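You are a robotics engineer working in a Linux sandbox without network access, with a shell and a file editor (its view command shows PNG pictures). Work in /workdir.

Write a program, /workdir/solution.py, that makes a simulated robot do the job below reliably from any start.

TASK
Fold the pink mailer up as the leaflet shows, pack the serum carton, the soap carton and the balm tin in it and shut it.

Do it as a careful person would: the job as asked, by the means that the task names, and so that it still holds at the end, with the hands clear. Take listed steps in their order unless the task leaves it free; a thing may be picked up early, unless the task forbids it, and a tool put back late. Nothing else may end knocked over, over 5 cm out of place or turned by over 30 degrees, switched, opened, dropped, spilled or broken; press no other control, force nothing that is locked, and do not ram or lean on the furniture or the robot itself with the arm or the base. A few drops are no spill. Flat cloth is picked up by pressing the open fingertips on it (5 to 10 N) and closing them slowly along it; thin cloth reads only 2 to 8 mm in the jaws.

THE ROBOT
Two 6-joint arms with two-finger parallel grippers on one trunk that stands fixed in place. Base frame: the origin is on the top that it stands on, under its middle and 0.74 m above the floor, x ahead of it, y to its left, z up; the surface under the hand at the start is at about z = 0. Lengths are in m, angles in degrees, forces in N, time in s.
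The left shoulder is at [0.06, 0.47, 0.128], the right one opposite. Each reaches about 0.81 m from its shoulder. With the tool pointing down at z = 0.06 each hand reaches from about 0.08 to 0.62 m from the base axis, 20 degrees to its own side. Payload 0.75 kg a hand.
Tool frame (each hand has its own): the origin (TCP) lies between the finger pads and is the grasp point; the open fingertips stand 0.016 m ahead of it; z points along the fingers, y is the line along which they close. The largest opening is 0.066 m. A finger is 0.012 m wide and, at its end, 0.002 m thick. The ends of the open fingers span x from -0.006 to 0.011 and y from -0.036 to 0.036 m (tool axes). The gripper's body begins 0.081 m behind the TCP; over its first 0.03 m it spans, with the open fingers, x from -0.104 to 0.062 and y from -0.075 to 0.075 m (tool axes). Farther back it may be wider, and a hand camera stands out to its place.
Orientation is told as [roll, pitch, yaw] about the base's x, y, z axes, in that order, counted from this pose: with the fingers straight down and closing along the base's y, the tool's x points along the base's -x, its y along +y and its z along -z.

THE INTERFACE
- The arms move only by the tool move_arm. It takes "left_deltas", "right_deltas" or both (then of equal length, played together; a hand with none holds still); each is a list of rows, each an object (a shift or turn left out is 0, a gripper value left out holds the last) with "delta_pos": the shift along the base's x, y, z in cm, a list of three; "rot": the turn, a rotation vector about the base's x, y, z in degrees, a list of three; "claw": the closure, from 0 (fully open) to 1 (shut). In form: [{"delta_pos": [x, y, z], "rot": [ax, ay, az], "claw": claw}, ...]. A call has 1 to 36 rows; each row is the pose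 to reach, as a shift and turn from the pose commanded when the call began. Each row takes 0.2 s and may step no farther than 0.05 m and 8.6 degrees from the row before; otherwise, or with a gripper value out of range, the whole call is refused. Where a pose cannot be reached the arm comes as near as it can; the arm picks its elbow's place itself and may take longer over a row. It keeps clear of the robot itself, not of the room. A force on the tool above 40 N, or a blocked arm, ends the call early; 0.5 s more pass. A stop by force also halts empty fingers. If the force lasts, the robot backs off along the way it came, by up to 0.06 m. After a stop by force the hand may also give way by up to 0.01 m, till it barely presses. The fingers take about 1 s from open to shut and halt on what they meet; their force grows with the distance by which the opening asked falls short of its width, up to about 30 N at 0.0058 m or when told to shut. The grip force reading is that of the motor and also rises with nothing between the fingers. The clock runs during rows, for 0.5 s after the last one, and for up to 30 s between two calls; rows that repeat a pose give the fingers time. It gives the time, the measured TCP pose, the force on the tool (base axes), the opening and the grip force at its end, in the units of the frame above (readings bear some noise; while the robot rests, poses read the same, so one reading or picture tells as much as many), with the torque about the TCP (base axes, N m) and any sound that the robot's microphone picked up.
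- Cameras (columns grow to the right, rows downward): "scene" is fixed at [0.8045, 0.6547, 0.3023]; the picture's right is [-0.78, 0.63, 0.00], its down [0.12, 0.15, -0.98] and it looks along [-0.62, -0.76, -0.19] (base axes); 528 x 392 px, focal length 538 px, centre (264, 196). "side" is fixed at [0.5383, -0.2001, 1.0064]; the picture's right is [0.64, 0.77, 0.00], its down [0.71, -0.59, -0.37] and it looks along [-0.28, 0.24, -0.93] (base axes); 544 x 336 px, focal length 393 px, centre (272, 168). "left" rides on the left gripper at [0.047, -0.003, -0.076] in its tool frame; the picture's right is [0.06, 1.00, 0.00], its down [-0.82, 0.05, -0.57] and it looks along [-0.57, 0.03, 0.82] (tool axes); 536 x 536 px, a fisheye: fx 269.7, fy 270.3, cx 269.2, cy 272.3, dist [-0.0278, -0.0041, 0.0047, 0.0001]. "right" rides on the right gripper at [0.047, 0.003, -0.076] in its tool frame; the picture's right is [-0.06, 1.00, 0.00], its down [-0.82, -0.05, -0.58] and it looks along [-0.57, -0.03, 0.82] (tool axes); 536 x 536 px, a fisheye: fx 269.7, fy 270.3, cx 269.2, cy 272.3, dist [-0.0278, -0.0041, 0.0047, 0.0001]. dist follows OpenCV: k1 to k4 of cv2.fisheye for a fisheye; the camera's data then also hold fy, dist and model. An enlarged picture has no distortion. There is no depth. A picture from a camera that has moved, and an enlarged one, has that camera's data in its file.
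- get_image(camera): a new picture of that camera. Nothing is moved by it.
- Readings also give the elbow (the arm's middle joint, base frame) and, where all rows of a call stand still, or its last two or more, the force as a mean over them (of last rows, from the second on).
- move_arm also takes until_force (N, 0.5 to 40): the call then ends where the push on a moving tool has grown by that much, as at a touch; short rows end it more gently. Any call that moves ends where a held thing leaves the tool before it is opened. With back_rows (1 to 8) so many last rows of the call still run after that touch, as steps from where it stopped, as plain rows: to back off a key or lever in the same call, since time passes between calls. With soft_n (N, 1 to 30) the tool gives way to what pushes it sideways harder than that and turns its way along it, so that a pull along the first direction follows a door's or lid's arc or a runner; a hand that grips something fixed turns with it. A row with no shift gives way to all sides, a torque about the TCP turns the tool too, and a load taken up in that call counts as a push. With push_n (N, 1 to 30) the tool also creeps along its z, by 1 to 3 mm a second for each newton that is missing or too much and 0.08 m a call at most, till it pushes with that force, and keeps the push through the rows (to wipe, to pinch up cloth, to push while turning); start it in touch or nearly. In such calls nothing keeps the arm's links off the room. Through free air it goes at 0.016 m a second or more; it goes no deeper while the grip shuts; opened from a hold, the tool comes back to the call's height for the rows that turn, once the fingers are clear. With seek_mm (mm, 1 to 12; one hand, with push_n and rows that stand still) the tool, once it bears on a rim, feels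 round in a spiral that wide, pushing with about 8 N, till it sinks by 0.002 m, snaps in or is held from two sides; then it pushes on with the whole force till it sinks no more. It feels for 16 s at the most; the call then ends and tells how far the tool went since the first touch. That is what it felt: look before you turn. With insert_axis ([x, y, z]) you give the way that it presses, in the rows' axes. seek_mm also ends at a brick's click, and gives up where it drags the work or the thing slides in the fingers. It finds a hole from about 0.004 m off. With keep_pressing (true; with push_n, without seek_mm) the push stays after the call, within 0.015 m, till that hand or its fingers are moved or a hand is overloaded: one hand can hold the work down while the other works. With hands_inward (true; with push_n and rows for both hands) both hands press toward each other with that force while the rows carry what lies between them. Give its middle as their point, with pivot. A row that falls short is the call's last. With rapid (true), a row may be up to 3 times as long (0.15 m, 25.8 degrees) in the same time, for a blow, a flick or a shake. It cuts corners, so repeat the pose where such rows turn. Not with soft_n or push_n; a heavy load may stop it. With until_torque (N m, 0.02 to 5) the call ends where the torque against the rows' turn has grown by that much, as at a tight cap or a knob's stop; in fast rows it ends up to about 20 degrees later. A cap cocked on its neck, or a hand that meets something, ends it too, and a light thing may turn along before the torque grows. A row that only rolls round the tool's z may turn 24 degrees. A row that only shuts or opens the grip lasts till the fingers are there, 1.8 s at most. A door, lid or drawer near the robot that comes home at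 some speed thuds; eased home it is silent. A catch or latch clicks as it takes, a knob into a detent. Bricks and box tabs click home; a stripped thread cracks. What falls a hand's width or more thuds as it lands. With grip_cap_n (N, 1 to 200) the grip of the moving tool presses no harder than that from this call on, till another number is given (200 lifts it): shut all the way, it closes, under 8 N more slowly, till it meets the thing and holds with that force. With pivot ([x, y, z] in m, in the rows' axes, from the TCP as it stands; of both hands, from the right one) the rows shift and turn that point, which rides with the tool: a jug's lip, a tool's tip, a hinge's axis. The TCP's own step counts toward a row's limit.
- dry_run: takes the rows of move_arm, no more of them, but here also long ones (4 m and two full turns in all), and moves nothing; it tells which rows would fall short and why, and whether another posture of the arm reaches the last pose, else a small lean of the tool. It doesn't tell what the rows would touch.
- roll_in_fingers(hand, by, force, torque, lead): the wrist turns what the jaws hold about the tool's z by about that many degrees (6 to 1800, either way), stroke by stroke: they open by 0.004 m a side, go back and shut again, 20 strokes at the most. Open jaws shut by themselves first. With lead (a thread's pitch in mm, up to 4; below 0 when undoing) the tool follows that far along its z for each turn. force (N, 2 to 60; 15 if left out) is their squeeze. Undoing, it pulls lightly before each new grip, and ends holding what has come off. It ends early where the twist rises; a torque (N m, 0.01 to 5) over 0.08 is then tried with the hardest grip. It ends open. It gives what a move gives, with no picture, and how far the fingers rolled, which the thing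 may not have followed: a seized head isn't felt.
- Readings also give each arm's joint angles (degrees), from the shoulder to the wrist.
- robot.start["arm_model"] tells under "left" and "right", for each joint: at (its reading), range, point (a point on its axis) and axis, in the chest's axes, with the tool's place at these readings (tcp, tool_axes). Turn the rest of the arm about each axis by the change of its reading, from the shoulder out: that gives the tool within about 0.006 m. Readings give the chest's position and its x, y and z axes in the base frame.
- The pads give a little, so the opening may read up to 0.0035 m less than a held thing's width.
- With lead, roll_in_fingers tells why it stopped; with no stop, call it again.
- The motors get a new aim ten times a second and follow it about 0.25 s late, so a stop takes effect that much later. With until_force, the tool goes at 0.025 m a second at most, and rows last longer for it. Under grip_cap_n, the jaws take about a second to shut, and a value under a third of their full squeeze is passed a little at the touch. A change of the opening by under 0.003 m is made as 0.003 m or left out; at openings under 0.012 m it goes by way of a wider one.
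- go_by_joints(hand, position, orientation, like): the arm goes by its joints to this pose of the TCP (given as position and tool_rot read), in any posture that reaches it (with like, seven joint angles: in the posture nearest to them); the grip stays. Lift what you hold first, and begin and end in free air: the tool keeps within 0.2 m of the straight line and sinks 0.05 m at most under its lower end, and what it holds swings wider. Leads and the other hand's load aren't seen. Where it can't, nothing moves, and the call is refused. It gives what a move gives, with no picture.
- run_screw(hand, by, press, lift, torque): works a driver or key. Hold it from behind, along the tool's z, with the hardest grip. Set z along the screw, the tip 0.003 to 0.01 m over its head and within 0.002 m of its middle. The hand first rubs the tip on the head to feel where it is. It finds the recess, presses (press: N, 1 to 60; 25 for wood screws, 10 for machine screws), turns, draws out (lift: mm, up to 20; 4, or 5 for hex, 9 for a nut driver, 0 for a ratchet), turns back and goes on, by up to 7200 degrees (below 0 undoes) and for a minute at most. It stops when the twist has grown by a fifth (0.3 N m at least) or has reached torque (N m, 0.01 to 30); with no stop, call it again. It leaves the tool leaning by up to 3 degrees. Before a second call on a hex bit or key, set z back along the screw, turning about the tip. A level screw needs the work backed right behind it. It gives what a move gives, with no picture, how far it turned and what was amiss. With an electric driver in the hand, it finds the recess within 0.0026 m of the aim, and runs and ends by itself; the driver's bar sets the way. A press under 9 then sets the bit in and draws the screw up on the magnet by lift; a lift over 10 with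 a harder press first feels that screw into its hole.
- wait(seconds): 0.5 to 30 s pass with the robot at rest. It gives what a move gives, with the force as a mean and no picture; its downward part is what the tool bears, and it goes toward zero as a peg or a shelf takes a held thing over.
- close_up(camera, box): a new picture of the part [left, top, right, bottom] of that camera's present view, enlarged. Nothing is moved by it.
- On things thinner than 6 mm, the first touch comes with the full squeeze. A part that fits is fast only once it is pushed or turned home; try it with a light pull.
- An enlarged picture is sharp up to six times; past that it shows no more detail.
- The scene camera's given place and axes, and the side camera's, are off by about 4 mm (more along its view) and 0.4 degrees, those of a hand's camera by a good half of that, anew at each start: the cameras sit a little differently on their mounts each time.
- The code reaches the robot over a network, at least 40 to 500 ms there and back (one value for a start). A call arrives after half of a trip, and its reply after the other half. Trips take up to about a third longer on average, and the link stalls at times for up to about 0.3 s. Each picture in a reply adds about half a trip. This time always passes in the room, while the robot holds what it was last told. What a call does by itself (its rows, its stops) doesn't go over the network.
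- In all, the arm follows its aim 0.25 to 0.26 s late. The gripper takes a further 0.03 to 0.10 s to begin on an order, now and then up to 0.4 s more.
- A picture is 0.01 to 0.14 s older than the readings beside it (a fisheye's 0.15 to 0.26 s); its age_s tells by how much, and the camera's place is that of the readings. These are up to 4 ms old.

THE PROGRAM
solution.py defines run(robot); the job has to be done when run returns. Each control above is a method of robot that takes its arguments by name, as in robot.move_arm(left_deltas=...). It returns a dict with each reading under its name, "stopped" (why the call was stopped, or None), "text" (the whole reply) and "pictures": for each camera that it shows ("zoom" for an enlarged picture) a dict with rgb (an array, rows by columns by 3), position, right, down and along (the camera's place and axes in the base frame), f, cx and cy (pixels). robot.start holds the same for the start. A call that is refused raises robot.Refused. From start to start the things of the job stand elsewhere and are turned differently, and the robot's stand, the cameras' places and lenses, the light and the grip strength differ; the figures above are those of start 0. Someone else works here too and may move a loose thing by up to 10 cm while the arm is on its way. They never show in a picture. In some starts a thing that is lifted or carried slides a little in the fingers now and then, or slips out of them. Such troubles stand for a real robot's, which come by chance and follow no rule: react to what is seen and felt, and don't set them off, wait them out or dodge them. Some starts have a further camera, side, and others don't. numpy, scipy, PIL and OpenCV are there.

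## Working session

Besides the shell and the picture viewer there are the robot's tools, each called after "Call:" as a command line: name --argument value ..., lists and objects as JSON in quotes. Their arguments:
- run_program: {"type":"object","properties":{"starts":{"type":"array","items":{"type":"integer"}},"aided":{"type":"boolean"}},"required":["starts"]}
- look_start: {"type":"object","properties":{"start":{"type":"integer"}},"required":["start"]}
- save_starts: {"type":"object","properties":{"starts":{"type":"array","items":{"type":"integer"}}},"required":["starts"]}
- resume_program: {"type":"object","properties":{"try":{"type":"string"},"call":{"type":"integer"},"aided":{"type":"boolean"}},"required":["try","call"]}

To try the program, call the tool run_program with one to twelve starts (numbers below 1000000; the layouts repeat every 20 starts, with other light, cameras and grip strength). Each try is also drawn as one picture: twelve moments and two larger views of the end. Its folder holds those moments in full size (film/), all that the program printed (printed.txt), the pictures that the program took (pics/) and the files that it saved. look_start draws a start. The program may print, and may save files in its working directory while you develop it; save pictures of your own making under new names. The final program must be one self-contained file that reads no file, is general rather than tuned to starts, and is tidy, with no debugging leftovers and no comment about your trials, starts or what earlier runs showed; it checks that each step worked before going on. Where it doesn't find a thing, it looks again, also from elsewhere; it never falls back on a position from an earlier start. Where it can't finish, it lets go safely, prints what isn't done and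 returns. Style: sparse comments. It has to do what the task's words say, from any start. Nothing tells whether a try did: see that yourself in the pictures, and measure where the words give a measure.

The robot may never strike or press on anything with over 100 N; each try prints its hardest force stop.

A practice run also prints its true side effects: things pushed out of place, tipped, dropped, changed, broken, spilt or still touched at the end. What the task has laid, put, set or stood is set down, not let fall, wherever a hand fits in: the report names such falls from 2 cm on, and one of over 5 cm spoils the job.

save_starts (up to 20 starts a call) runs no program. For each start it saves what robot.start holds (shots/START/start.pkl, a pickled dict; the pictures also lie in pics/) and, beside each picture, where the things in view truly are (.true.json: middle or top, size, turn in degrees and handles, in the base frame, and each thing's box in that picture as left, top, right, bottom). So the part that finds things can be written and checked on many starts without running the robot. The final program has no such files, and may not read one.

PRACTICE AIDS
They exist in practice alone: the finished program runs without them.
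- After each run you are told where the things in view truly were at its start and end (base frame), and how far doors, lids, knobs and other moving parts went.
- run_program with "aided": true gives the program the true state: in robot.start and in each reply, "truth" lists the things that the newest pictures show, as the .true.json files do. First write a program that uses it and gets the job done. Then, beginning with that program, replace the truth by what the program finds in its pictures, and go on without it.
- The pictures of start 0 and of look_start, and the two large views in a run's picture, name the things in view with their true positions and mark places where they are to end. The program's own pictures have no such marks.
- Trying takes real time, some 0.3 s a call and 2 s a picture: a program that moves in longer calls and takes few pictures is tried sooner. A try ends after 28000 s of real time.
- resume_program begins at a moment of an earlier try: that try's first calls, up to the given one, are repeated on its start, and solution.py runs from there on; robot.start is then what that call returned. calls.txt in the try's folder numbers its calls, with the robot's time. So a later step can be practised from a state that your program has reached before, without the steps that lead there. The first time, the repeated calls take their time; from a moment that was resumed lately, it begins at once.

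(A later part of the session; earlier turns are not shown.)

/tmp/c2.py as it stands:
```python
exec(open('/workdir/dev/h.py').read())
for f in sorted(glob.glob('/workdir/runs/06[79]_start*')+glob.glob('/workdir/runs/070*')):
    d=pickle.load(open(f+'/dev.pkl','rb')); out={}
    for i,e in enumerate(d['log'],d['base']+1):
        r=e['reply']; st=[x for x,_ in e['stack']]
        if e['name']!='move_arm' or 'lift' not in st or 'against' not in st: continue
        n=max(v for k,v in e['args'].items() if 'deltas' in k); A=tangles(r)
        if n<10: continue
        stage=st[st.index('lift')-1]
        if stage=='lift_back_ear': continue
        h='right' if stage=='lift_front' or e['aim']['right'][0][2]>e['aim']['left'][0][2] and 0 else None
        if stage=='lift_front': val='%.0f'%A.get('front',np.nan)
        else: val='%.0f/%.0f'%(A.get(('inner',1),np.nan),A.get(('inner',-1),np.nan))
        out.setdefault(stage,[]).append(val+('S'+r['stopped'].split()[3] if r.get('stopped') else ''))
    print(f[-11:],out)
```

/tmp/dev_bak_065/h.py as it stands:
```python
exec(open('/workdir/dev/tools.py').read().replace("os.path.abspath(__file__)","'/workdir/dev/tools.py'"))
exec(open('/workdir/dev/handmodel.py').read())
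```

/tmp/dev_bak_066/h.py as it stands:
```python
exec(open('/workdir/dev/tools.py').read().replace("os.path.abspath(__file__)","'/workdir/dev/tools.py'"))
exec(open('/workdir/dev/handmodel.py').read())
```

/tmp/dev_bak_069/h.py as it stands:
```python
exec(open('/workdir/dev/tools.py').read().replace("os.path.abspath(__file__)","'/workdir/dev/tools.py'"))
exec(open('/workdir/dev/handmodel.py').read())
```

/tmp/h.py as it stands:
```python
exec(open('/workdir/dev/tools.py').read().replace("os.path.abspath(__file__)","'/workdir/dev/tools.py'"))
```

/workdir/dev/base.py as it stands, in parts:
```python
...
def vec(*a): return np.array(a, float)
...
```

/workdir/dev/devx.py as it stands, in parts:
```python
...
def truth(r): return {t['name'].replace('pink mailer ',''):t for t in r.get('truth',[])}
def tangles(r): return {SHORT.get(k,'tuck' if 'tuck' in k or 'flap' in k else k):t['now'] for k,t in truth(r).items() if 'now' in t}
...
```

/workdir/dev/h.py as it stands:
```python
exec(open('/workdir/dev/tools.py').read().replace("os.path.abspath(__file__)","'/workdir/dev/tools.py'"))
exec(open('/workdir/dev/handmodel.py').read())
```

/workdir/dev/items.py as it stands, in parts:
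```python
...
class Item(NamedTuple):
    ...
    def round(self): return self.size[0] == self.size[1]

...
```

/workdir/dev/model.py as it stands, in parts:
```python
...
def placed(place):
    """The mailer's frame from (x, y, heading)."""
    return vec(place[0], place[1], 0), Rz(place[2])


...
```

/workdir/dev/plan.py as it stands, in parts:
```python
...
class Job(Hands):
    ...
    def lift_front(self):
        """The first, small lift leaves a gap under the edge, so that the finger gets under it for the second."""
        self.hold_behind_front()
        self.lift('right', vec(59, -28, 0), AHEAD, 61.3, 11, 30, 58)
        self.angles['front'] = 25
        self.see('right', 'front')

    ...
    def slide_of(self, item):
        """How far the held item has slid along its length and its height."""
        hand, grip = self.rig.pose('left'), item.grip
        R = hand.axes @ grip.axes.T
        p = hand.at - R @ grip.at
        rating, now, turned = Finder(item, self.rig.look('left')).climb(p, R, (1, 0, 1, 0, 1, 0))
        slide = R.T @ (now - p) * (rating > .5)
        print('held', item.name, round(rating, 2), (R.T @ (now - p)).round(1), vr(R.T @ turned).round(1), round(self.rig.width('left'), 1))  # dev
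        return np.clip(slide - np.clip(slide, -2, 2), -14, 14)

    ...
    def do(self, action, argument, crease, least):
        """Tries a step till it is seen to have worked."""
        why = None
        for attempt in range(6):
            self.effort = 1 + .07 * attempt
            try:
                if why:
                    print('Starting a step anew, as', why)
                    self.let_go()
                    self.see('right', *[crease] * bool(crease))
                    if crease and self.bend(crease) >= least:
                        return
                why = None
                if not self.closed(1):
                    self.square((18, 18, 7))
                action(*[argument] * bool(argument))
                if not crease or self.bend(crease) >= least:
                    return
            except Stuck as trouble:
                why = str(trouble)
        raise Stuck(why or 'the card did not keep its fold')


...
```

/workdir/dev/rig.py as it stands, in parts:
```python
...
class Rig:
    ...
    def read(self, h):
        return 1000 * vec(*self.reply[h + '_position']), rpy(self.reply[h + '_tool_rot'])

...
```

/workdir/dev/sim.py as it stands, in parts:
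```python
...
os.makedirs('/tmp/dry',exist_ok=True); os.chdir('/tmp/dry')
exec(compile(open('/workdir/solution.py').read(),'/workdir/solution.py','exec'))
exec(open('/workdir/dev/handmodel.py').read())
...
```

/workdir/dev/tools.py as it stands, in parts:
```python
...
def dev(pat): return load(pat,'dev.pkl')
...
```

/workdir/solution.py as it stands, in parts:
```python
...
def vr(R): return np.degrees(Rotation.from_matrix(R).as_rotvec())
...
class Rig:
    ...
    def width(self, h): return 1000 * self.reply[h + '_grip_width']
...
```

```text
truly, parts that move: pink mailer front wall turns from 90 (shut) to 0 (open) degrees: 0 at the start, 0 to 55.3 on the way, 25 at the end; pink mailer back wall turns from 90 (shut) to 0 (open) degrees: -0 at the start, -0 to -0 on the way, 0 at the end; pink mailer right outer wall turns from 90 (shut) to 0 (open) degrees: -0 at the start, -0 to -0 on the way, 0 at the end; pink mailer right front ear turns from 90 (shut) to 0 (open) degrees: -0 at the start, -0 to 0.1 on the way, 0.1 at the end; pink mailer right back ear turns from 90 (shut) to 0 (open) degrees: 0 at the start, 0 to 0.1 on the way, 0 at the end; pink mailer right wall top turns from 90 (shut) to 0 (open) degrees: 0 at the start, 0 to 0.3 on the way, 0.3 at the end; pink mailer left outer wall turns from 90 (shut) to 0 (open) degrees: -0 at the start, -0 to -0 on the way, 0 at the end; pink mailer left front ear turns from 90 (shut) to 0 (open) degrees: -0 at the start, -0 to -0 on the way, 0 at the end
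calibrated [7, 8] [ 270.  -109.1   28.8] 1.01 1.0
DONE lift_front

start 64: the program ran to its end; ended at 158 s after 85 calls; force stops 0; side effects: mailer is still touched; picture: runs/074_start64/film.png
truly, at the start (base frame, m): pink mailer middle [0.277, -0.128, 0.002], turned 93.0 degrees; serum carton middle [0.198, 0.23, 0.024], turned 88.0 degrees; pink mailer inside top [0.273, -0.128, 0.003], turned 93.0 degrees; soap carton middle [0.268, 0.228, 0.02], turned 81.0 degrees; balm tin middle [0.341, 0.213, 0.02], turned 85.0 degrees; pink mailer front wall middle [0.366, -0.122, 0.002], turned to 0.0 degrees (shut 90.0, open 0.0); order board middle [0.27, 0.224, 0.005], turned 85.0 degrees; pink mailer right front ear middle [0.358, -0.001, 0.002], turned to -0.0 degrees (shut 90.0, open 0.0); pink mailer right outer wall middle [0.27, 0.001, 0.002], turned to -0.0 degrees (shut 90.0, open 0.0); pink mailer left front ear middle [0.373, -0.243, 0.002], turned to -0.0 degrees (shut 90.0, open 0.0); pink mailer back wall middle [0.188, -0.133, 0.002], turned to -0.0 degrees (shut 90.0, open 0.0); pink mailer left outer wall middle [0.285, -0.256, 0.002], turned to -0.0 degrees (shut 90.0, open 0.0); pink mailer right wall top middle [0.268, 0.035, 0.002], turned to 0.0 degrees (shut 90.0, open 0.0); pink mailer right back ear middle [0.182, -0.012, 0.002], turned to 0.0 degrees (shut 90.0, open 0.0); pink mailer right inner wall middle [0.266, 0.068, 0.002], turned to 0.0 degrees (shut 90.0, open 0.0); pink mailer left wall top middle [0.287, -0.29, 0.002], turned to 0.0 degrees (shut 90.0, open 0.0)
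truly, at the end (base frame, m): pink mailer middle [0.285, -0.13, 0.002], turned 94.0 degrees; serum carton middle [0.198, 0.23, 0.024], turned 88.0 degrees; pink mailer inside top [0.281, -0.13, 0.003], turned 94.0 degrees; soap carton middle [0.268, 0.228, 0.02], turned 81.0 degrees; balm tin middle [0.341, 0.213, 0.02], turned 85.0 degrees; pink mailer back wall middle [0.195, -0.136, 0.002], turned to 0.0 degrees (shut 90.0, open 0.0); pink mailer front wall middle [0.371, -0.124, 0.014], turned to 24.3 degrees (shut 90.0, open 0.0); pink mailer left outer wall middle [0.293, -0.258, 0.002], turned to 0.0 degrees (shut 90.0, open 0.0); pink mailer left back ear middle [0.205, -0.256, 0.002], turned to 0.0 degrees (shut 90.0, open 0.0); pink mailer right outer wall middle [0.276, -0.001, 0.002], turned to 0.0 degrees (shut 90.0, open 0.0); pink mailer right back ear middle [0.188, -0.015, 0.002], turned to 0.0 degrees (shut 90.0, open 0.0); pink mailer left wall top middle [0.296, -0.292, 0.002], turned to 0.3 degrees (shut 90.0, open 0.0); pink mailer lid middle [0.107, -0.141, 0.002], turned to -0.0 degrees (shut 90.0, open 0.0); pink mailer left front ear middle [0.378, -0.245, 0.014], turned to 0.0 degrees (shut 90.0, open 0.0); pink mailer right front ear middle [0.362, -0.003, 0.014], turned to 0.0 degrees (shut 90.0, open 0.0); pink mailer right wall top middle [0.274, 0.033, 0.002], turned to 0.1 degrees (shut 90.0, open 0.0)
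truly, parts that move: pink mailer front wall turns from 90 (shut) to 0 (open) degrees: 0 at the start, 0 to 54.8 on the way, 24.3 at the end; pink mailer right front ear turns from 90 (shut) to 0 (open) degrees: -0 at the start, -0 to -0 on the way, 0 at the end; pink mailer right outer wall turns from 90 (shut) to 0 (open) degrees: -0 at the start, -0 to -0 on the way, 0 at the end; pink mailer left front ear turns from 90 (shut) to 0 (open) degrees: -0 at the start, -0 to -0 on the way, 0 at the end; pink mailer back wall turns from 90 (shut) to 0 (open) degrees: -0 at the start, -0 to -0 on the way, 0 at the end; pink mailer left outer wall turns from 90 (shut) to 0 (open) degrees: -0 at the start, -0 to -0 on the way, 0 at the end; pink mailer right wall top turns from 90 (shut) to 0 (open) degrees: 0 at the start, 0 to 0.1 on the way, 0.1 at the end; pink mailer right back ear turns from 90 (shut) to 0 (open) degrees: 0 at the start, 0 to 0 on the way, 0 at the end
calibrated [7, 8] [ 270.9 -127.4    3.2] 1.07 1.0
DONE lift_front
```

```bash
cd /workdir; sed -i "s#glob.glob('/workdir/runs/06\[79\]_start\*')+glob.glob('/workdir/runs/070\*')#glob.glob('/workdir/runs/'+sys.argv[1]+'_start*')#; s/if n<10: continue/if n<10 or 'hold' in st: continue/" /tmp/c2.py; python3 /tmp/c2.py 074
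```

```text
074_start63 {'lift_front': ['17', '58']}
074_start64 {'lift_front': ['1', '55']}
074_start65 {'lift_front': ['19', '54']}
074_start68 {'lift_front': ['0', '0', '0', '43']}
074_start70 {'lift_front': ['17', '56']}
074_start71 {'lift_front': ['19', '58']}
074_start72 {'lift_front': ['15', '1', '18', '56']}
074_start73 {'lift_front': ['14', '45']}
074_start74 {'lift_front': ['20', '58']}
074_start75 {'lift_front': ['0S7', '18', '56']}
074_start78 {'lift_front': ['18', '55']}
074_start79 {'lift_front': ['18', '56']}
```

```bash
cd /workdir; cat > /tmp/c3.py <<'E'
exec(open('/workdir/dev/h.py').read())
for run in sys.argv[1:]:
  d=dev(run); print(run,end=' ')
  for i,e in enumerate(d['log'],d['base']+1):
    r=e['reply']; st=[f for f,_ in e['stack']]
    if e['name']!='move_arm' or 'lift_front' not in st or 'against' not in st: continue
    n=e['args']['right_deltas']
    if 3<n<10: continue
    p,R=placed(e['place']); T=truth(r); at,ax,w,_=e['pose']['right']; tip=R.T@(at-ax[:,1]*np.sign(ax[2,1])*w/2-p)
    piv=R.T@(1000*vec(*T['front wall']['pivot'])-p)
    if n==3: print('\n  catch tip',tip,'w%.1f'%w,(R.T@vec(*r['right_wrist_force'])).round(),'piv %.0f'%piv[0],'low %.1f'%e['low']['right'],end=' ')
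    else: print('-> a%.0f'%tangles(r).get('front'),tip.round(),(R.T@vec(*r['right_wrist_force'])).round(),'piv %.0f'%piv[0],end='')
  print()
E
python3 /tmp/c3.py 074_start68 074_start64 074_start72 074_start73 074_start74
```

```text
074_start68 
  catch tip [119.5 -26.8   0.2] w43.7 [11.  0. 10.] piv 59 low 0.3 -> a0 [ 89. -17.  15.] [ 1.  1. -0.] piv 59
  catch tip [118.8 -26.9   0.3] w42.9 [11.  0. 10.] piv 59 low 0.3 -> a0 [ 75. -27.  29.] [ 1.  2. -0.] piv 58
  catch tip [119.5 -27.8   0.8] w43.7 [12.  1.  4.] piv 60 low 0.3 -> a0 [ 85. -20.  14.] [ 2.  1. -0.] piv 59
  catch tip [118.3 -25.9   2.2] w42.9 [12.  1.  9.] piv 59 low 0.3 -> a43 [100. -26.  44.] [14.  5.  6.] piv 59
074_start64 
  catch tip [119.9 -28.7   0.6] w43.3 [10.  0.  7.] piv 65 low 2.9 -> a1 [ 86. -17.  15.] [1. 2. 0.] piv 65
  catch tip [119.6 -28.1   0.1] w43.5 [13.  2.  7.] piv 65 low 2.9 -> a55 [ 91. -32.  38.] [8. 0. 1.] piv 64
074_start72 
  catch tip [119.2 -27.7   0.2] w44.4 [12.  1. 10.] piv 55 low 1.9 -> a15 [115. -29.  16.] [17.  4. -2.] piv 53
  catch tip [117.9 -28.5   0.1] w43.2 [10. -0. 11.] piv 53 low 1.9 -> a1 [ 76. -27.  29.] [3. 1. 0.] piv 53
  catch tip [119.4 -27.8   0.3] w44.4 [12. -1.  7.] piv 55 low 1.8 -> a18 [116. -28.  19.] [17.  4. -0.] piv 55
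  catch tip [118.8 -27.2   0.2] w44.4 [11.  1.  9.] piv 55 low 1.8 -> a56 [ 88. -33.  33.] [9. 3. 3.] piv 55
074_start73 
  catch tip [120.4 -27.    0.3] w43.9 [12.  0. 10.] piv 55 low 0.6 -> a14 [116. -30.  16.] [16.  3. -2.] piv 54
  catch tip [118.5 -29.6   0.4] w43.5 [10. -2.  9.] piv 54 low 0.6 -> a45 [101. -30.  44.] [13.  4.  6.] piv 54
074_start74 
  catch tip [120.1 -29.8   0.8] w43.4 [10. -2.  7.] piv 61 low 3.1 -> a20 [116. -30.  21.] [16.  4. -0.] piv 61
  catch tip [119.3 -27.4   0.3] w43.4 [11. -0.  6.] piv 61 low 3.1 -> a58 [ 88. -31.  36.] [7. 2. 1.] piv 61
```

```bash
cd /workdir; python3 - <<'E'
s=open('dev/plan.py').read()
s=s.replace("61.3, 11, 30, 58)","61.3, 11, 34, 58)")
s=s.replace('''        for attempt in range(6):
            self.effort = 1 + .07 * attempt
''','''        for self.effort in (1, 1.1, .9, 1.2, 1, 1.3, .85, 1.1):
''')
open('dev/plan.py','w').write(s)
E
cp -r dev /tmp/dev_bak_074; cat dev/vision.py dev/track.py
```

```text
# ---------------------------------------------------------------- seeing

def project(view, points):
    x, y, z = np.moveaxis((points - view['position']) @ view['axes'], -1, 0)
    if view.get('model') == 'fisheye':
        r = np.hypot(x, y) + 1e-9
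        t = np.arctan2(r, z)
        s = t * np.polyval([*view['dist'][::-1], 1], t * t) / r
    else:
        s = 1 / np.maximum(z, 1.)
    return np.stack([view['cx'] + view['f'] * x * s, view['cy'] + view.get('fy', view['f']) * y * s], -1)


def rays(view, pixels):
    x, y = (pixels[..., 0] - view['cx']) / view['f'], (pixels[..., 1] - view['cy']) / view.get('fy', view['f'])
    z = np.ones_like(x)
    if view.get('model') == 'fisheye':
        t = r = np.hypot(x, y) + 1e-9
        for _ in range(5):
            t = r / np.polyval([*view['dist'][::-1], 1], t * t)
        x, y, z = x / r * np.sin(t), y / r * np.sin(t), np.cos(t)
    d = np.stack([x, y, z], -1) @ view['axes'].T
    return d / np.linalg.norm(d, axis=-1, keepdims=True)


def sample(image, pixels, outside=np.nan):
    return ndi.map_coordinates(image, [pixels[..., 1] - .5, pixels[..., 0] - .5], order=1, cval=outside)


def shifted(view, change):
    return dict(view, position=view['position'] + change[:3], axes=rv(change[3:6]) @ view['axes'])


def develop(view):
    """Adds maps of brightness (1 on the table), of tint, and of pinkness (0 on grey, 1 on the mailer)."""
    rgb = cv2.GaussianBlur(view['rgb'].astype(np.float32), (0, 0), .7) + 6
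    red, blue, light = np.log(rgb[..., 0] / rgb[..., 1]), np.log(rgb[..., 2] / rgb[..., 1]), rgb.mean(2)
    lit = light > .6 * np.percentile(light, 85)
    grey = lit & (red < np.percentile(red[lit], 5) + .2)
    red, blue = red - np.median(red[grey]), blue - np.median(blue[grey])
    pink = np.clip((red + 2 * np.minimum(blue, 0) + 3 * np.minimum(red - blue, 0)) / .4, 0, 1.3)
    return dict(view, light=light / np.percentile(light[lit], 60), tint=(red, blue), pink=pink)


def flat_blank(scale):
    mask = np.zeros((int(640 * scale),) * 2, np.float32)
    for *_, outline in PANELS.values():
        cv2.fillPoly(mask, [np.round(((outline[:, ::-1] + 320) * scale - .5) * 16).astype(np.int32)], 1, shift=4)
    return mask


def rim_points():
    mask, points, normals = flat_blank(2), [], []
    def solid(p): return mask[int((p[0] + 320) * 2), int((p[1] + 320) * 2)] > 0
    for *_, outline in PANELS.values():
        for a, b in zip(outline, np.roll(outline, -1, 0)):
            along = unit(b - a)
            for s in np.arange(3, np.linalg.norm(b - a) - 2, 5):
                for n in (along[::-1] * [1, -1], along[::-1] * [-1, 1]):
                    p = a + s * along
                    if solid(p - 1.5 * n) and not solid(p + 1.5 * n) and not solid(p + 7 * n):
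                        points.append((*p, CARD))
                        normals.append((*n, 0))
    return vec(*points), vec(*normals)


RIM, RIM_NORMALS = rim_points()


def spot_blank(views):
    """Slides the blank's shape over the table as the views show it; gives its place and how much of it is seen."""
    cell = 5
    x, y = np.meshgrid(np.arange(-250, 800, cell), np.arange(-700, 700, cell), indexing='ij')
    table = np.stack([x + cell / 2, y + cell / 2, 0 * x + CARD], -1)
    votes = np.zeros(x.shape, np.float32)
    for view in views:
        at = project(view, table)
        pink, light = sample(view['pink'], at, 0), sample(view['light'], at, 0)
        votes += np.where(light < .35, 0, np.where(pink > .5, 1, np.where(light > .6, -1, 0))) * (x > -30)
    shape, best = flat_blank(1 / cell), (-np.inf, None)
    shape -= .5 * (cv2.dilate(shape, np.ones((9, 9))) - shape)
    for heading in range(-180, 180, 3):
        turned = cv2.warpAffine(shape, cv2.getRotationMatrix2D((63.5, 63.5), heading, 1), shape.shape)
        score = cv2.matchTemplate(votes, turned, cv2.TM_CCORR)
        i, j = np.unravel_index(score.argmax(), score.shape)
        if score[i, j] > best[0]:
            best = score[i, j], vec(x[i, j] + 320, y[i, j] + 320, heading)
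    return best[1], best[0] / shape.clip(0).sum()


def fit_view(view, place, reach=(26, 18, 12, 7, 4, 3)):
    """Finds where the camera stands relative to the flat blank, from the blank's rim."""
    p, R = placed(place)
    points, outward = p + RIM @ R.T, RIM_NORMALS @ R.T
    change, rows = np.zeros(6), np.arange(len(points))
    for wide in reach:
        now = shifted(view, change)
        at = project(now, points)
        normal = (project(now, points + np.cross(outward, UP)) - at)[:, ::-1] * [1, -1]
        normal *= np.sign(((project(now, points + outward) - at) * normal).sum(1, keepdims=True))
        normal /= np.linalg.norm(normal, axis=1, keepdims=True) + 1e-9
        steps = np.arange(-wide - 3, wide + 3.01, .5)
        line = at[:, None] + normal[:, None] * steps[:, None]
        pink, light = sample(view['pink'], line), sample(view['light'], line, 0)
        drop = np.nan_to_num((pink * light.clip(0, .5) * 2)[:, :-4] - (pink * light.clip(0, .5) * 2)[:, 4:])
        k = drop[:, 4:-4].argmax(1) + 4
        a, b, c = drop[rows, k - 1], drop[rows, k], drop[rows, k + 1]
        good = (b > .22) & (light[rows, k + 8] > .55 * light[rows, k - 4]) & (light[rows, k - 4] > .3)
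        if good.sum() < 30:
            return None
        target = at + normal * (steps[k + 2] + np.clip(.25 * (a - c) / np.minimum(a - 2 * b + c, -1e-6), -.5, .5))[:, None]
        fit = least_squares(lambda x: np.r_[((project(shifted(view, x), points[good]) - target[good]) * normal[good]).sum(1),
                                            x[:3] / 60, x[3:] / 10], change, loss='cauchy', f_scale=wide / 6)
        change = fit.x
    close = abs(fit.fun[:-6]) < .8
    if close.sum() < 45 or close.mean() < .6:
        return None
    found = shifted(view, change)
    spread = np.linalg.inv(fit.jac.T @ fit.jac) * .7 ** 2 + np.diag([.4] * 3 + [.08] * 3) ** 2
    return dict(view=view, position=R.T @ (found['position'] - p), axes=R.T @ found['axes'],
                weight=np.linalg.inv(np.linalg.cholesky(spread)))


def solve_offsets(sights, place):
    """The mailer's place, and each arm's joint offsets and camera seat, that best explain the sights."""
    prior = np.tile([2, 1.5, 2, 4, 3, 2] + [2] * 3 + [.25] * 3, 2)

    def errors(x):
        (p, R), out = placed(x[:3]), [x[3:] / prior]
        for sight in sights:
            view = sight['view']
            own = x[3:].reshape(2, 12)[HANDS.index(view['name'])]
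            at, axes = seated(view, own[:6], own[6:])
            out.append(sight['weight'] @ np.r_[p + R @ sight['position'] - at, vr(R @ sight['axes'] @ axes.T)])
        return np.concatenate(out)
    fit = least_squares(errors, np.r_[place, np.zeros(24)], loss='soft_l1', f_scale=2)
    return fit.x[:3], fit.x[3:].reshape(2, 12), np.sqrt(np.mean(fit.fun ** 2))


NAMES = list(PANELS)


def panel_map():
    labels = np.full((1280, 1280), -1, np.int16)
    for k, (*_, outline) in enumerate(PANELS.values()):
        cv2.fillPoly(labels, [np.round(((outline[:, ::-1] + 320) * 2 - .5) * 16).astype(np.int32)], k, shift=4)
    return labels


LABELS = panel_map()


def panel_at(points):
    i = np.clip((points + 320) * 2, 0, 1279).astype(int)
    return LABELS[i[..., 0], i[..., 1]]


def edge_points():
    """Points along the panels' outlines: panel, panel across the crease (or -1), place and outward normal."""
    rows = []
    for k, (*_, outline) in enumerate(PANELS.values()):
        for a, b in zip(outline, np.roll(outline, -1, 0)):
            count, out = round(np.linalg.norm(b - a) / 6), unit(b - a)[::-1] * [1, -1]
            for t in (np.arange(count) + .5) / max(count, 1):
                p = a + t * (b - a)
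                n = -out if panel_at(p + 1.2 * out) == k else out
                rows.append((k, panel_at(p + .8 * n), *p, 0, *n, 0))
    rows = vec(*rows)
    return rows[:, 0].astype(int), rows[:, 1].astype(int), rows[:, 2:5], rows[:, 5:]


EDGE_PANEL, EDGE_NEXT, EDGE_AT, EDGE_OUT = edge_points()


def carried(*names):
    """Which panels swing with these creases."""
    moved = set(names)
    for name, (parent, *_) in PANELS.items():
        if parent in moved:
            moved.add(name)
    return np.array([name in moved for name in NAMES])


class Shape:
    """The mailer at a place, with its creases at given angles."""

    def __init__(self, place, angles):
        self.place, self.angles = place, angles
        self.frames = frames(angles, placed(place))
        self.P, self.R = (np.array([self.frames[name][i] for name in NAMES]) for i in (0, 1))

    def nearest(self, eye, points):
        """How far along each sight line the first panel lies, with the given point at 1."""
        start, way = np.einsum('kji,kj->ki', self.R, eye - self.P)[:, None], (points - eye) @ self.R
        t = (CARD / 2 - start[..., 2]) / (way[..., 2] + 1e-9)
        hit = panel_at(start[..., :2] + t[..., None] * way[..., :2]) == np.arange(len(NAMES))[:, None]
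        return np.where(hit & (t > 0), t, np.inf).min(0)

    def edges(self, view, panels):
        """Those edges of the panels that the view should show."""
        eye, pick = view['position'], panels[EDGE_PANEL]
        k, beyond = EDGE_PANEL[pick], EDGE_NEXT[pick]
        R, face = self.R[k], self.R[k, :, 2]
        out = np.einsum('nij,nj->ni', R, EDGE_OUT[pick])
        points = self.P[k] + np.einsum('nij,nj->ni', R, EDGE_AT[pick] + CARD / 2 * UP)
        sight = (points - eye) / np.linalg.norm(points - eye, axis=1, keepdims=True)
        facing = -(face * sight).sum(1)
        bend = np.where(beyond < 0, 0, atan(-(self.R[beyond, :, 2] * out).sum(1), (self.R[beyond, :, 2] * face).sum(1)))
        points += np.sign(facing)[:, None] * CARD / 2 * (face - out * np.clip(bend / 90, -1, 1)[:, None])
        along = np.cross(face, out)
        aside = np.cross(along, sight)
        aside *= np.sign((aside * out).sum(1, keepdims=True)) / np.linalg.norm(aside, axis=1, keepdims=True)
        at = project(view, points)
        normal = (project(view, points + along) - at)[:, ::-1] * [1, -1]
        normal *= np.sign(((project(view, points + aside) - at) * normal).sum(1, keepdims=True))
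        normal /= np.linalg.norm(normal, axis=1, keepdims=True) + 1e-9
        seen = ((self.nearest(eye, points - 2 * aside) > 1 - 1 / np.linalg.norm(points - eye, axis=1)) & (abs(facing) > .08)
                & ((beyond < 0) | (abs(bend) > 30)) & (sample(view['light'], at - 3 * normal, 0) > .2))
        rim = np.isinf(self.nearest(eye, points + 5 * aside))
        return dict(panel=k[seen], points=points[seen], aside=aside[seen], at=at[seen], normal=normal[seen], rim=rim[seen])


def edge_strength(view, edges, reach):
    """Along each edge's normal, how much the picture looks like that edge; NaN where something dark hides it."""
    steps = np.arange(-reach - 2.5, reach + 2.51, .5)
    line = edges['at'][:, None] + edges['normal'][:, None] * steps[:, None]
    pink, light = sample(view['pink'], line).clip(0, 1), sample(view['light'], line)
    inside, outside = np.s_[:, 2:-8], np.s_[:, 8:-2]
    drop, shade = pink[inside] - pink[outside], abs(np.log(light[inside] / light[outside]))
    strength = np.where(edges['rim'][:, None], 1.6 * drop, np.maximum(2.2 * drop, 3 * shade + abs(drop)) * (pink[inside] > .5))
    dark = (light < .33) & (pink < .8) | (light < .16)
    return steps[5:-5], np.where(dark[:, :-10] | dark[:, 10:] & (light[:, 10:] < .28), np.nan, strength)


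def agreement(shape, views, panels):
    total = 0.
    for view in views:
        edges = shape.edges(view, panels)
        strength = edge_strength(view, edges, 1.5)[1]
        clear = ~np.isnan(strength).any(1)
        total += (strength[clear].max(1, initial=0).clip(0, 1) - np.where(edges['rim'], .5, .4)[clear]).sum()
    return total


def search_place(shape, views, panels, reach, turn, step):
    """The place nearby at which the most of the outline has pink inside it and none outside."""
    shifts = np.stack(np.meshgrid(*[np.arange(-reach, reach + 1, step)] * 2, [0]), -1).reshape(-1, 1, 3)
    turns, centre = np.arange(-turn, turn + .1, step / 2), placed(shape.place)[0]
    score = -1e-4 * (abs(turns)[:, None] + abs(shifts).sum((1, 2)))
    for view in views:
        edges = shape.edges(dict(view, light=np.ones_like(view['light'])), panels)
        votes = np.where(view['light'] < .3, 0, view['pink'].clip(.2, .7) * 4 - 1.8)
        for sign in (1, -1):
            points = (edges['points'] - sign * step * edges['aside'])[edges['rim']][::1 + step // 4] - centre
            for i, a in enumerate(turns):
                score[i] += sign * sample(votes, project(view, centre + shifts + points @ Rz(a).T), 0).sum(1)
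    i, j = np.unravel_index(score.argmax(), score.shape)
    return shape.place + [*shifts[j, 0, :2], turns[i]]


def refine(shape, views, panels, doubts, reach=(9, 6, 4, 3, 2), loose=30):
    """Draws the model's edges onto those in the views, whose cameras may be a little off; also tells how well they fit."""
    names, first = list(doubts), shape
    prior = np.r_[loose, loose, loose / 2, list(doubts.values()), np.concatenate([view['doubt'] for view in views])]
    x, n = np.zeros(len(prior)), 3 + len(names)
    for wide in reach:
        rows, gaps, noise, found = [], [], [], []
        for i, view in enumerate(views):
            view = shifted(view, x[n + 6 * i:])
            edges = shape.edges(view, panels)
            steps, strength = edge_strength(view, edges, wide)
            clear = ~np.isnan(strength[:, len(steps) // 2])
            strength = np.nan_to_num(strength)
            best = (strength.clip(0, 1.2) + .3 * strength - .25 * (steps / wide) ** 2).argmax(1)
            good = strength[np.arange(len(best)), best] > .4
            found.append((good & (abs(steps[best]) < 1.6))[clear & edges['rim']])
            points, panel = edges['points'][good], edges['panel'][good]
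            pull = np.stack([((project(view, points + e) - edges['at'][good]) * edges['normal'][good]).sum(1) for e in np.eye(3)], 1)
            J = np.zeros((len(points), len(x)))
            J[:, :2], J[:, 2] = pull[:, :2], np.radians(np.cross(points - shape.frames[None][0], pull)[:, 2])
            for j, name in enumerate(names, 3):
                (p, R), (hinge, axis) = shape.frames[name], HINGES[name]
                J[:, j] = np.radians(np.cross(points - p - R @ hinge, pull) @ R @ axis) * carried(name)[panel]
            J[:, n + 6 * i:n + 6 * i + 6] = -np.c_[pull, np.radians(np.cross(points - view['position'], pull))]
            rows.append(J)
            gaps.append(steps[best][good])
            noise.append(np.where(edges['rim'], 2, 5)[good])
        J, gaps, noise, change = np.concatenate(rows), np.concatenate(gaps), np.concatenate(noise), 0 * x
        for scale in (wide, wide / 2, wide / 3, wide / 3):
            weighted = J.T / noise ** 2 / (1 + ((gaps - J @ change) / scale) ** 2)
            spread = np.linalg.inv(weighted @ J + np.diag(prior ** -2))
            change = spread @ (weighted @ gaps - x / prior ** 2)
        x += change
        shape = Shape(first.place + x[:3], {**first.angles, **{name: first.angles.get(name, 0) + a for name, a in zip(names, x[3:])}})
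    shape.cameras, shape.fit = x[n:].reshape(-1, 6), sum(map(np.sum, found)) / max(sum(map(len, found)), 80)
    shape.found, shape.rims = [int(f.sum()) for f in found], [len(f) for f in found]  # dev
    return shape


def side_wall(s, *angles): return {(name, s): a for name, a in zip(('outer', 'top', 'inner'), angles)}


def guesses(name):
    """The ways in which a crease may stand; a side wall's three are tried together."""
    if name[0] == 'outer':
        return [side_wall(name[1], a, b * .6, b * .4) for a in range(0, 73, 6) for b in range(0, 136, 9)] + [side_wall(name[1], 90, 85, 95)]
    least, most = (-24, 90) if name == 'lid' else (-60, 123) if name[0] == 'front ear' else (0, 123)
    return [{name: a} for a in range(least, most + 1, 3)]


def shown(angles):
    """All panels but those inside a closed side wall or under the shut lid."""
    hidden = [(ear, s) for s in (1, -1) for ear in ('front ear', 'back ear') if angles.get(('outer', s), 0) > 80]
    if angles.get('lid', 0) > 80:
        hidden += ['tuck'] + [(name, s) for s in (1, -1) for name in ('wing', 'inner')]
    return ~carried(*hidden)


def follow(shape, views, names, reach=12, turn=4, step=3):
    """Finds the mailer near where it was, then the named creases' angles."""
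    def doubts(angles, panels): return {name: 3 for name, a in angles.items() if (a or name in names) and panels[NAMES.index(name)]}
    steady = shown(shape.angles) & ~carried(*names)
    place = search_place(shape, views, steady, reach, turn, step)
    shape = refine(Shape(place, shape.angles), views, steady, doubts(shape.angles, steady))
    aligned, angles = [shifted(view, change) for view, change in zip(views, shape.cameras)], shape.angles
    for i, name in enumerate(names):
        panels = carried(name) & ~carried(*names[i + 1:])
        angles = max(({**angles, **guess} for guess in guesses(name)),
                     key=lambda guess: agreement(Shape(shape.place, guess), aligned, panels & shown(guess)))
    return refine(Shape(shape.place, angles), views, shown(angles), doubts(angles, shown(angles)), (5, 4, 3, 2))
```

```bash
cd /workdir; cat dev/items.py dev/calib.py
```

```text
# ---------------------------------------------------------------- the things to pack

BOARD = 9.


class Item(NamedTuple):
    name: str
    size: np.ndarray
    ink: callable   # how much a tint is that of its print
    spot: tuple     # its place in the box
    lean: float     # the hand leans away from the lid and tilts away from the side wall
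    tilt: float
    off: float      # where it is gripped along its length

    @property
    def round(self): return self.size[0] == self.size[1]

    @property
    def grip(self): return Pose(vec(self.off, 0, 9), ori(180, self.lean, 180), min(self.size[1] + 26, OPEN))

    def skin(self):
        """Points on its print (0), on its label (1) and just outside its print (2), each with the way it shows."""
        a, b, high = self.size / [2, 2, 1]
        if self.round:
            rows = [(r * cos(t), r * sin(t), high, *UP, kind) for t in range(0, 360, 15)
                    for r, kind in ((10, 1), (16.7, 1), (18.7, 0), (20.6, 0), (22.6, 2))]
        else:
            rows = []
            for s in (1, -1):
                for x, kind in ((.25 * a, 1), (.68 * a - 1, 1), (.68 * a + 1, 0), (a - 1, 0)):
                    rows += [(s * x, y, high, *UP, kind) for y in np.linspace(-1, 1, 4) * (b - 1 - 2 * kind)]
                    rows += [(s * x, t * b, z, 0, t, 0, kind) for t in (1, -1) for z in (1 + 2 * kind, high - 4)]
                for z, out in ((0, 1), (high, -1)):
                    rows += [(s * x, t * (b + 1), z, 0, t * out, 0, 2) for t in (1, -1) for x in (.76 * a, .92 * a)]
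                    rows += [(s * (a + 1), y, z, s * out, 0, 0, 2) for y in (-b / 2, b / 2)]
                rows += [(s * a, y, z, s, 0, 0, 0) for y in (1 - b, b - 1) for z in (1, high - 4)]
        rows = vec(*rows)
        return rows[:, :3], rows[:, 3:6], rows[:, 6]


ITEMS = (Item('balm tin', vec(48, 48, 22), lambda red, blue: np.minimum(.05 - blue - 2 * red, 3 * red - .18) / .3, (22, -5), 0, 0, 0),
         Item('soap carton', vec(68, 44, 22), lambda red, blue: np.min([blue - .6 * red + .07, 2 * red, blue - .02], 0) / .25, (-19, 45), 19, 7, 0),
         Item('serum carton', vec(96, 29, 29), lambda red, blue: (-red - .04 - np.maximum(blue, 0)) / .17, (-2, -53), 15, -7, -8))


class Finder:
    """Rates poses of an item by how well its print and white label fall on those colours in a view."""

    def __init__(self, item, view):
        red, blue = view['tint']
        self.item, self.view, self.skin = item, view, item.skin()
        self.ink = item.ink(red, blue).clip(0, 1) * (view['light'] > .16)
        self.white = (1.4 - np.hypot(red, blue) / .22).clip(0, 1) * (view['light'] / .5).clip(.3, 1)

    def rate(self, P, R):
        points, normals, kinds = self.skin
        points, normals = P[:, None] + points @ R.swapaxes(1, 2), normals @ R.swapaxes(1, 2)
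        sight, at = self.view['position'] - points, project(self.view, points)
        weight = ((normals * sight).sum(-1) / np.linalg.norm(sight, axis=-1)).clip(1e-6, .4)
        ink, white, spill = (np.average(sample(image, at[:, kinds == k], 0), 1, weight[:, kinds == k])
                             for k, image in enumerate((self.ink, self.white, self.ink)))
        return np.sqrt(ink * white) * (1 - .3 * spill)

    def climb(self, p, R, free):
        """Improves a pose by the free ones of its own shifts x, y, z and turns about them; gives its rating first."""
        moves = np.stack(np.meshgrid(*[(0, 1, -1) if f else (0,) for f in free]), -1).reshape(-1, 6)
        for step in (4, 4, 2, 2, 2, 2, 1, 1, 1, 1, .5, .5, .5, .25, .25):
            P, turns = p + step * moves[:, :3] @ R.T, R @ Rotation.from_rotvec(step * moves[:, 3:], degrees=True).as_matrix()
            rating = self.rate(P, turns)
            p, R = P[rating.argmax()], turns[rating.argmax()]
        return rating.max(), p, R

    def search(self):
        """Its place and axes where it lies within the left hand's part of the table, or None."""
        length, _, high = self.item.size
        arm = 0 if self.item.round else .42 * length
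        free = 1, 1, 0, 0, 0, arm
        x, y = np.meshgrid(np.arange(100, 480, 2.), np.arange(-180, 460, 2.))
        top = sample(self.ink, project(self.view, np.stack([x, y, 0 * x + BOARD + high], -1)), 0)
        blobs, found = ndi.label(cv2.dilate(top, np.ones((3, 3))) > .4)[0], [(0, None, None)]
        shifts = np.stack(np.meshgrid(*[np.arange(-8, 9, 4) if arm else np.arange(-20, 21, 2)] * 2, 0), -1).reshape(-1, 3)
        turns = np.repeat([Rz(a) for a in range(0, 360 if arm else 1, 6)], len(shifts), 0)
        for k in 1 + np.argsort(-np.bincount(blobs.ravel())[1:])[:5]:
            P = vec(x[blobs == k].mean(), y[blobs == k].mean(), BOARD) + arm * turns[:, :, 0] + np.resize(shifts, (len(turns), 3))
            i = self.rate(P, turns).argmax()
            found.append(self.climb(P[i], turns[i], free))
        rating, p, R = max(found, key=lambda pose: pose[0])
        if rating > .45 and not self.on_board(p):
            rating, p, R = self.climb(vec(*p[:2], CARD / 2), R, free)
        self.rating = rating  # dev
        return (p, R) if rating > .55 else None

    def on_board(self, p):
        ring = project(self.view, p + (self.item.size[0] / 2 + 8) * vec(*[Rz(a)[0] for a in range(0, 360, 5)]))
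        red, blue = (sample(tint, ring, 0) for tint in self.view['tint'])
        return ((red > .12) & (blue < -.15)).mean() > .2


# ---------------------------------------------------------------- calibration

PARK = {h: Pose(vec(300, 400 * SIDE[h], 200), ori(-60 * SIDE[h], 0)) for h in HANDS}


def survey_poses(h, place):
    """Tool poses that show the blank from many sides."""
    p, R = placed(place)
    home, poses = atan(*(p - shoulder(h))[1::-1]), []
    for heading, lean, spin, away, u, v in ((0, 10, 0, 200, -30, 0), (50, 35, -40, 170, -20, 20), (0, 35, 80, 150, -30, -30),
                                            (-50, 35, 40, 170, 0, 0), (0, 30, -80, 130, 0, 60), (0, 0, -130, 150, 0, 20),
                                            (0, 45, 0, 130, -20, 50), (0, 0, 60, 120, -10, 40)):
        turn = ori(home + heading * SIDE[h], lean, spin * SIDE[h])
        at = p + R @ [u, v * SIDE[h], 0] - turn @ [-.12 * away, 0, away]
        at[0] = max(at[0], 215)
        while margin(h, Pose(at, turn)) < 8 and np.linalg.norm((at - shoulder(h))[:2]) > 350:
            at[:2] += 10 * unit((shoulder(h) - at)[:2])
        if margin(h, Pose(at, turn)) > 0:
            poses.append(Pose(at, turn))
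    return poses


def find_blank(rig):
    views = [rig.look('scene')]
    for h in ('right', 'left', None):
        place, seen = spot_blank(views)
        if seen > .5:
            return place
        if h:
            rig.travel(hold=3, **{h: [Pose(vec(300, 120 * SIDE[h], 230), ori(-60 * SIDE[h], 0))]})
            views.append(rig.look(h))
            rig.travel(**{h: [PARK[h]]})
    raise Stuck('the flat mailer is nowhere to be seen')


def calibrate(rig):
    """Learns the arms' offsets and the cameras' seats from pictures of the flat blank; gives its place."""
    for h in HANDS:
        rig.jump(h, PARK[h])
    for _ in range(3):
        place, sights = find_blank(rig), {h: [] for h in HANDS}
        for h in ('right', 'left'):
            for pose in survey_poses(h, place):
                rig.travel(hold=3, **{h: [pose]})
                view = rig.look(h)
                sight = fit_view(view, place if sights[h] else spot_blank([view])[0])
                if sight:
                    sights[h].append(sight)
                    place, own, rms = solve_offsets(sum(sights.values(), []), place)
                    for name, values in zip(HANDS, own):
                        rig.arms[name].offset, rig.arms[name].mount = values[:6], values[6:]
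                        rig.arms[name].aim = rig.pose(name)
            rig.travel(**{h: [PARK[h]]})
        if min(map(len, sights.values())) >= 4 and rms < 2:
            view = dict(rig.zoom(placed(place)[0], 200), doubt=np.repeat([5, .5], 3))
            shape = refine(Shape(place, {}), [view], shown({}), {}, (30, 22, 15, 9, 6, 4, 3, 2), .3)
            print('calibrated', [len(s) for s in sights.values()], place.round(1), round(rms, 2), round(shape.fit, 2))  # dev
            if shape.fit > .5:
                rig.scene_fix = shape.cameras[0]
                return place
    raise Stuck('the cameras do not agree on where the mailer lies')
```

```bash
cd /workdir; python3 - <<'E'
s=open('dev/plan.py').read()
s=s.replace("rating, now, turned = Finder","rating, now, _ = Finder")
s=s.replace("        print('held', item.name, round(rating, 2), (R.T @ (now - p)).round(1), vr(R.T @ turned).round(1), round(self.rig.width('left'), 1))  # dev\n","")
open('dev/plan.py','w').write(s)
E
cat > mkfinal <<'E'
#!/usr/bin/env python3
import re,sys
parts=[open('/workdir/dev/'+f).read() for f in open('/workdir/dev/LIB').read().split() if f!='devx.py']
doc='"""Folds the mailer, packs the three items in it and shuts it. Lengths are in mm, angles in degrees, forces in N."""\n'
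text=doc+'\n\n\n'.join(p.strip('\n') for p in parts)+'\n'
text=''.join(l for l in text.splitlines(True) if not l.rstrip().endswith('# dev'))
open(sys.argv[1] if len(sys.argv)>1 else '/workdir/solution.py','w').write(re.sub(r'\n{4,}','\n\n\n',text))
E
chmod +x mkfinal; ./mkfinal /tmp/final.py; wc /tmp/final.py; python3 -m pyflakes /tmp/final.py 2>&1 | head; awk 'length>140' /tmp/final.py | wc -l; ./mk ''; python3 dev/sim.py 2>&1 | grep -E "clear|dry|Error|Stuck"
```

```text
 1580  9792 77008 /tmp/final.py
python3.13: No module named pyflakes
1
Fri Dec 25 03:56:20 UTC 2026
! 70 fold hands clear by 13 at row 20
! 71 fold hands clear by 15 at row 0
! 153 crease_front_ear hands clear by 15 at row 2
dry ok 282 calls 630 s
```

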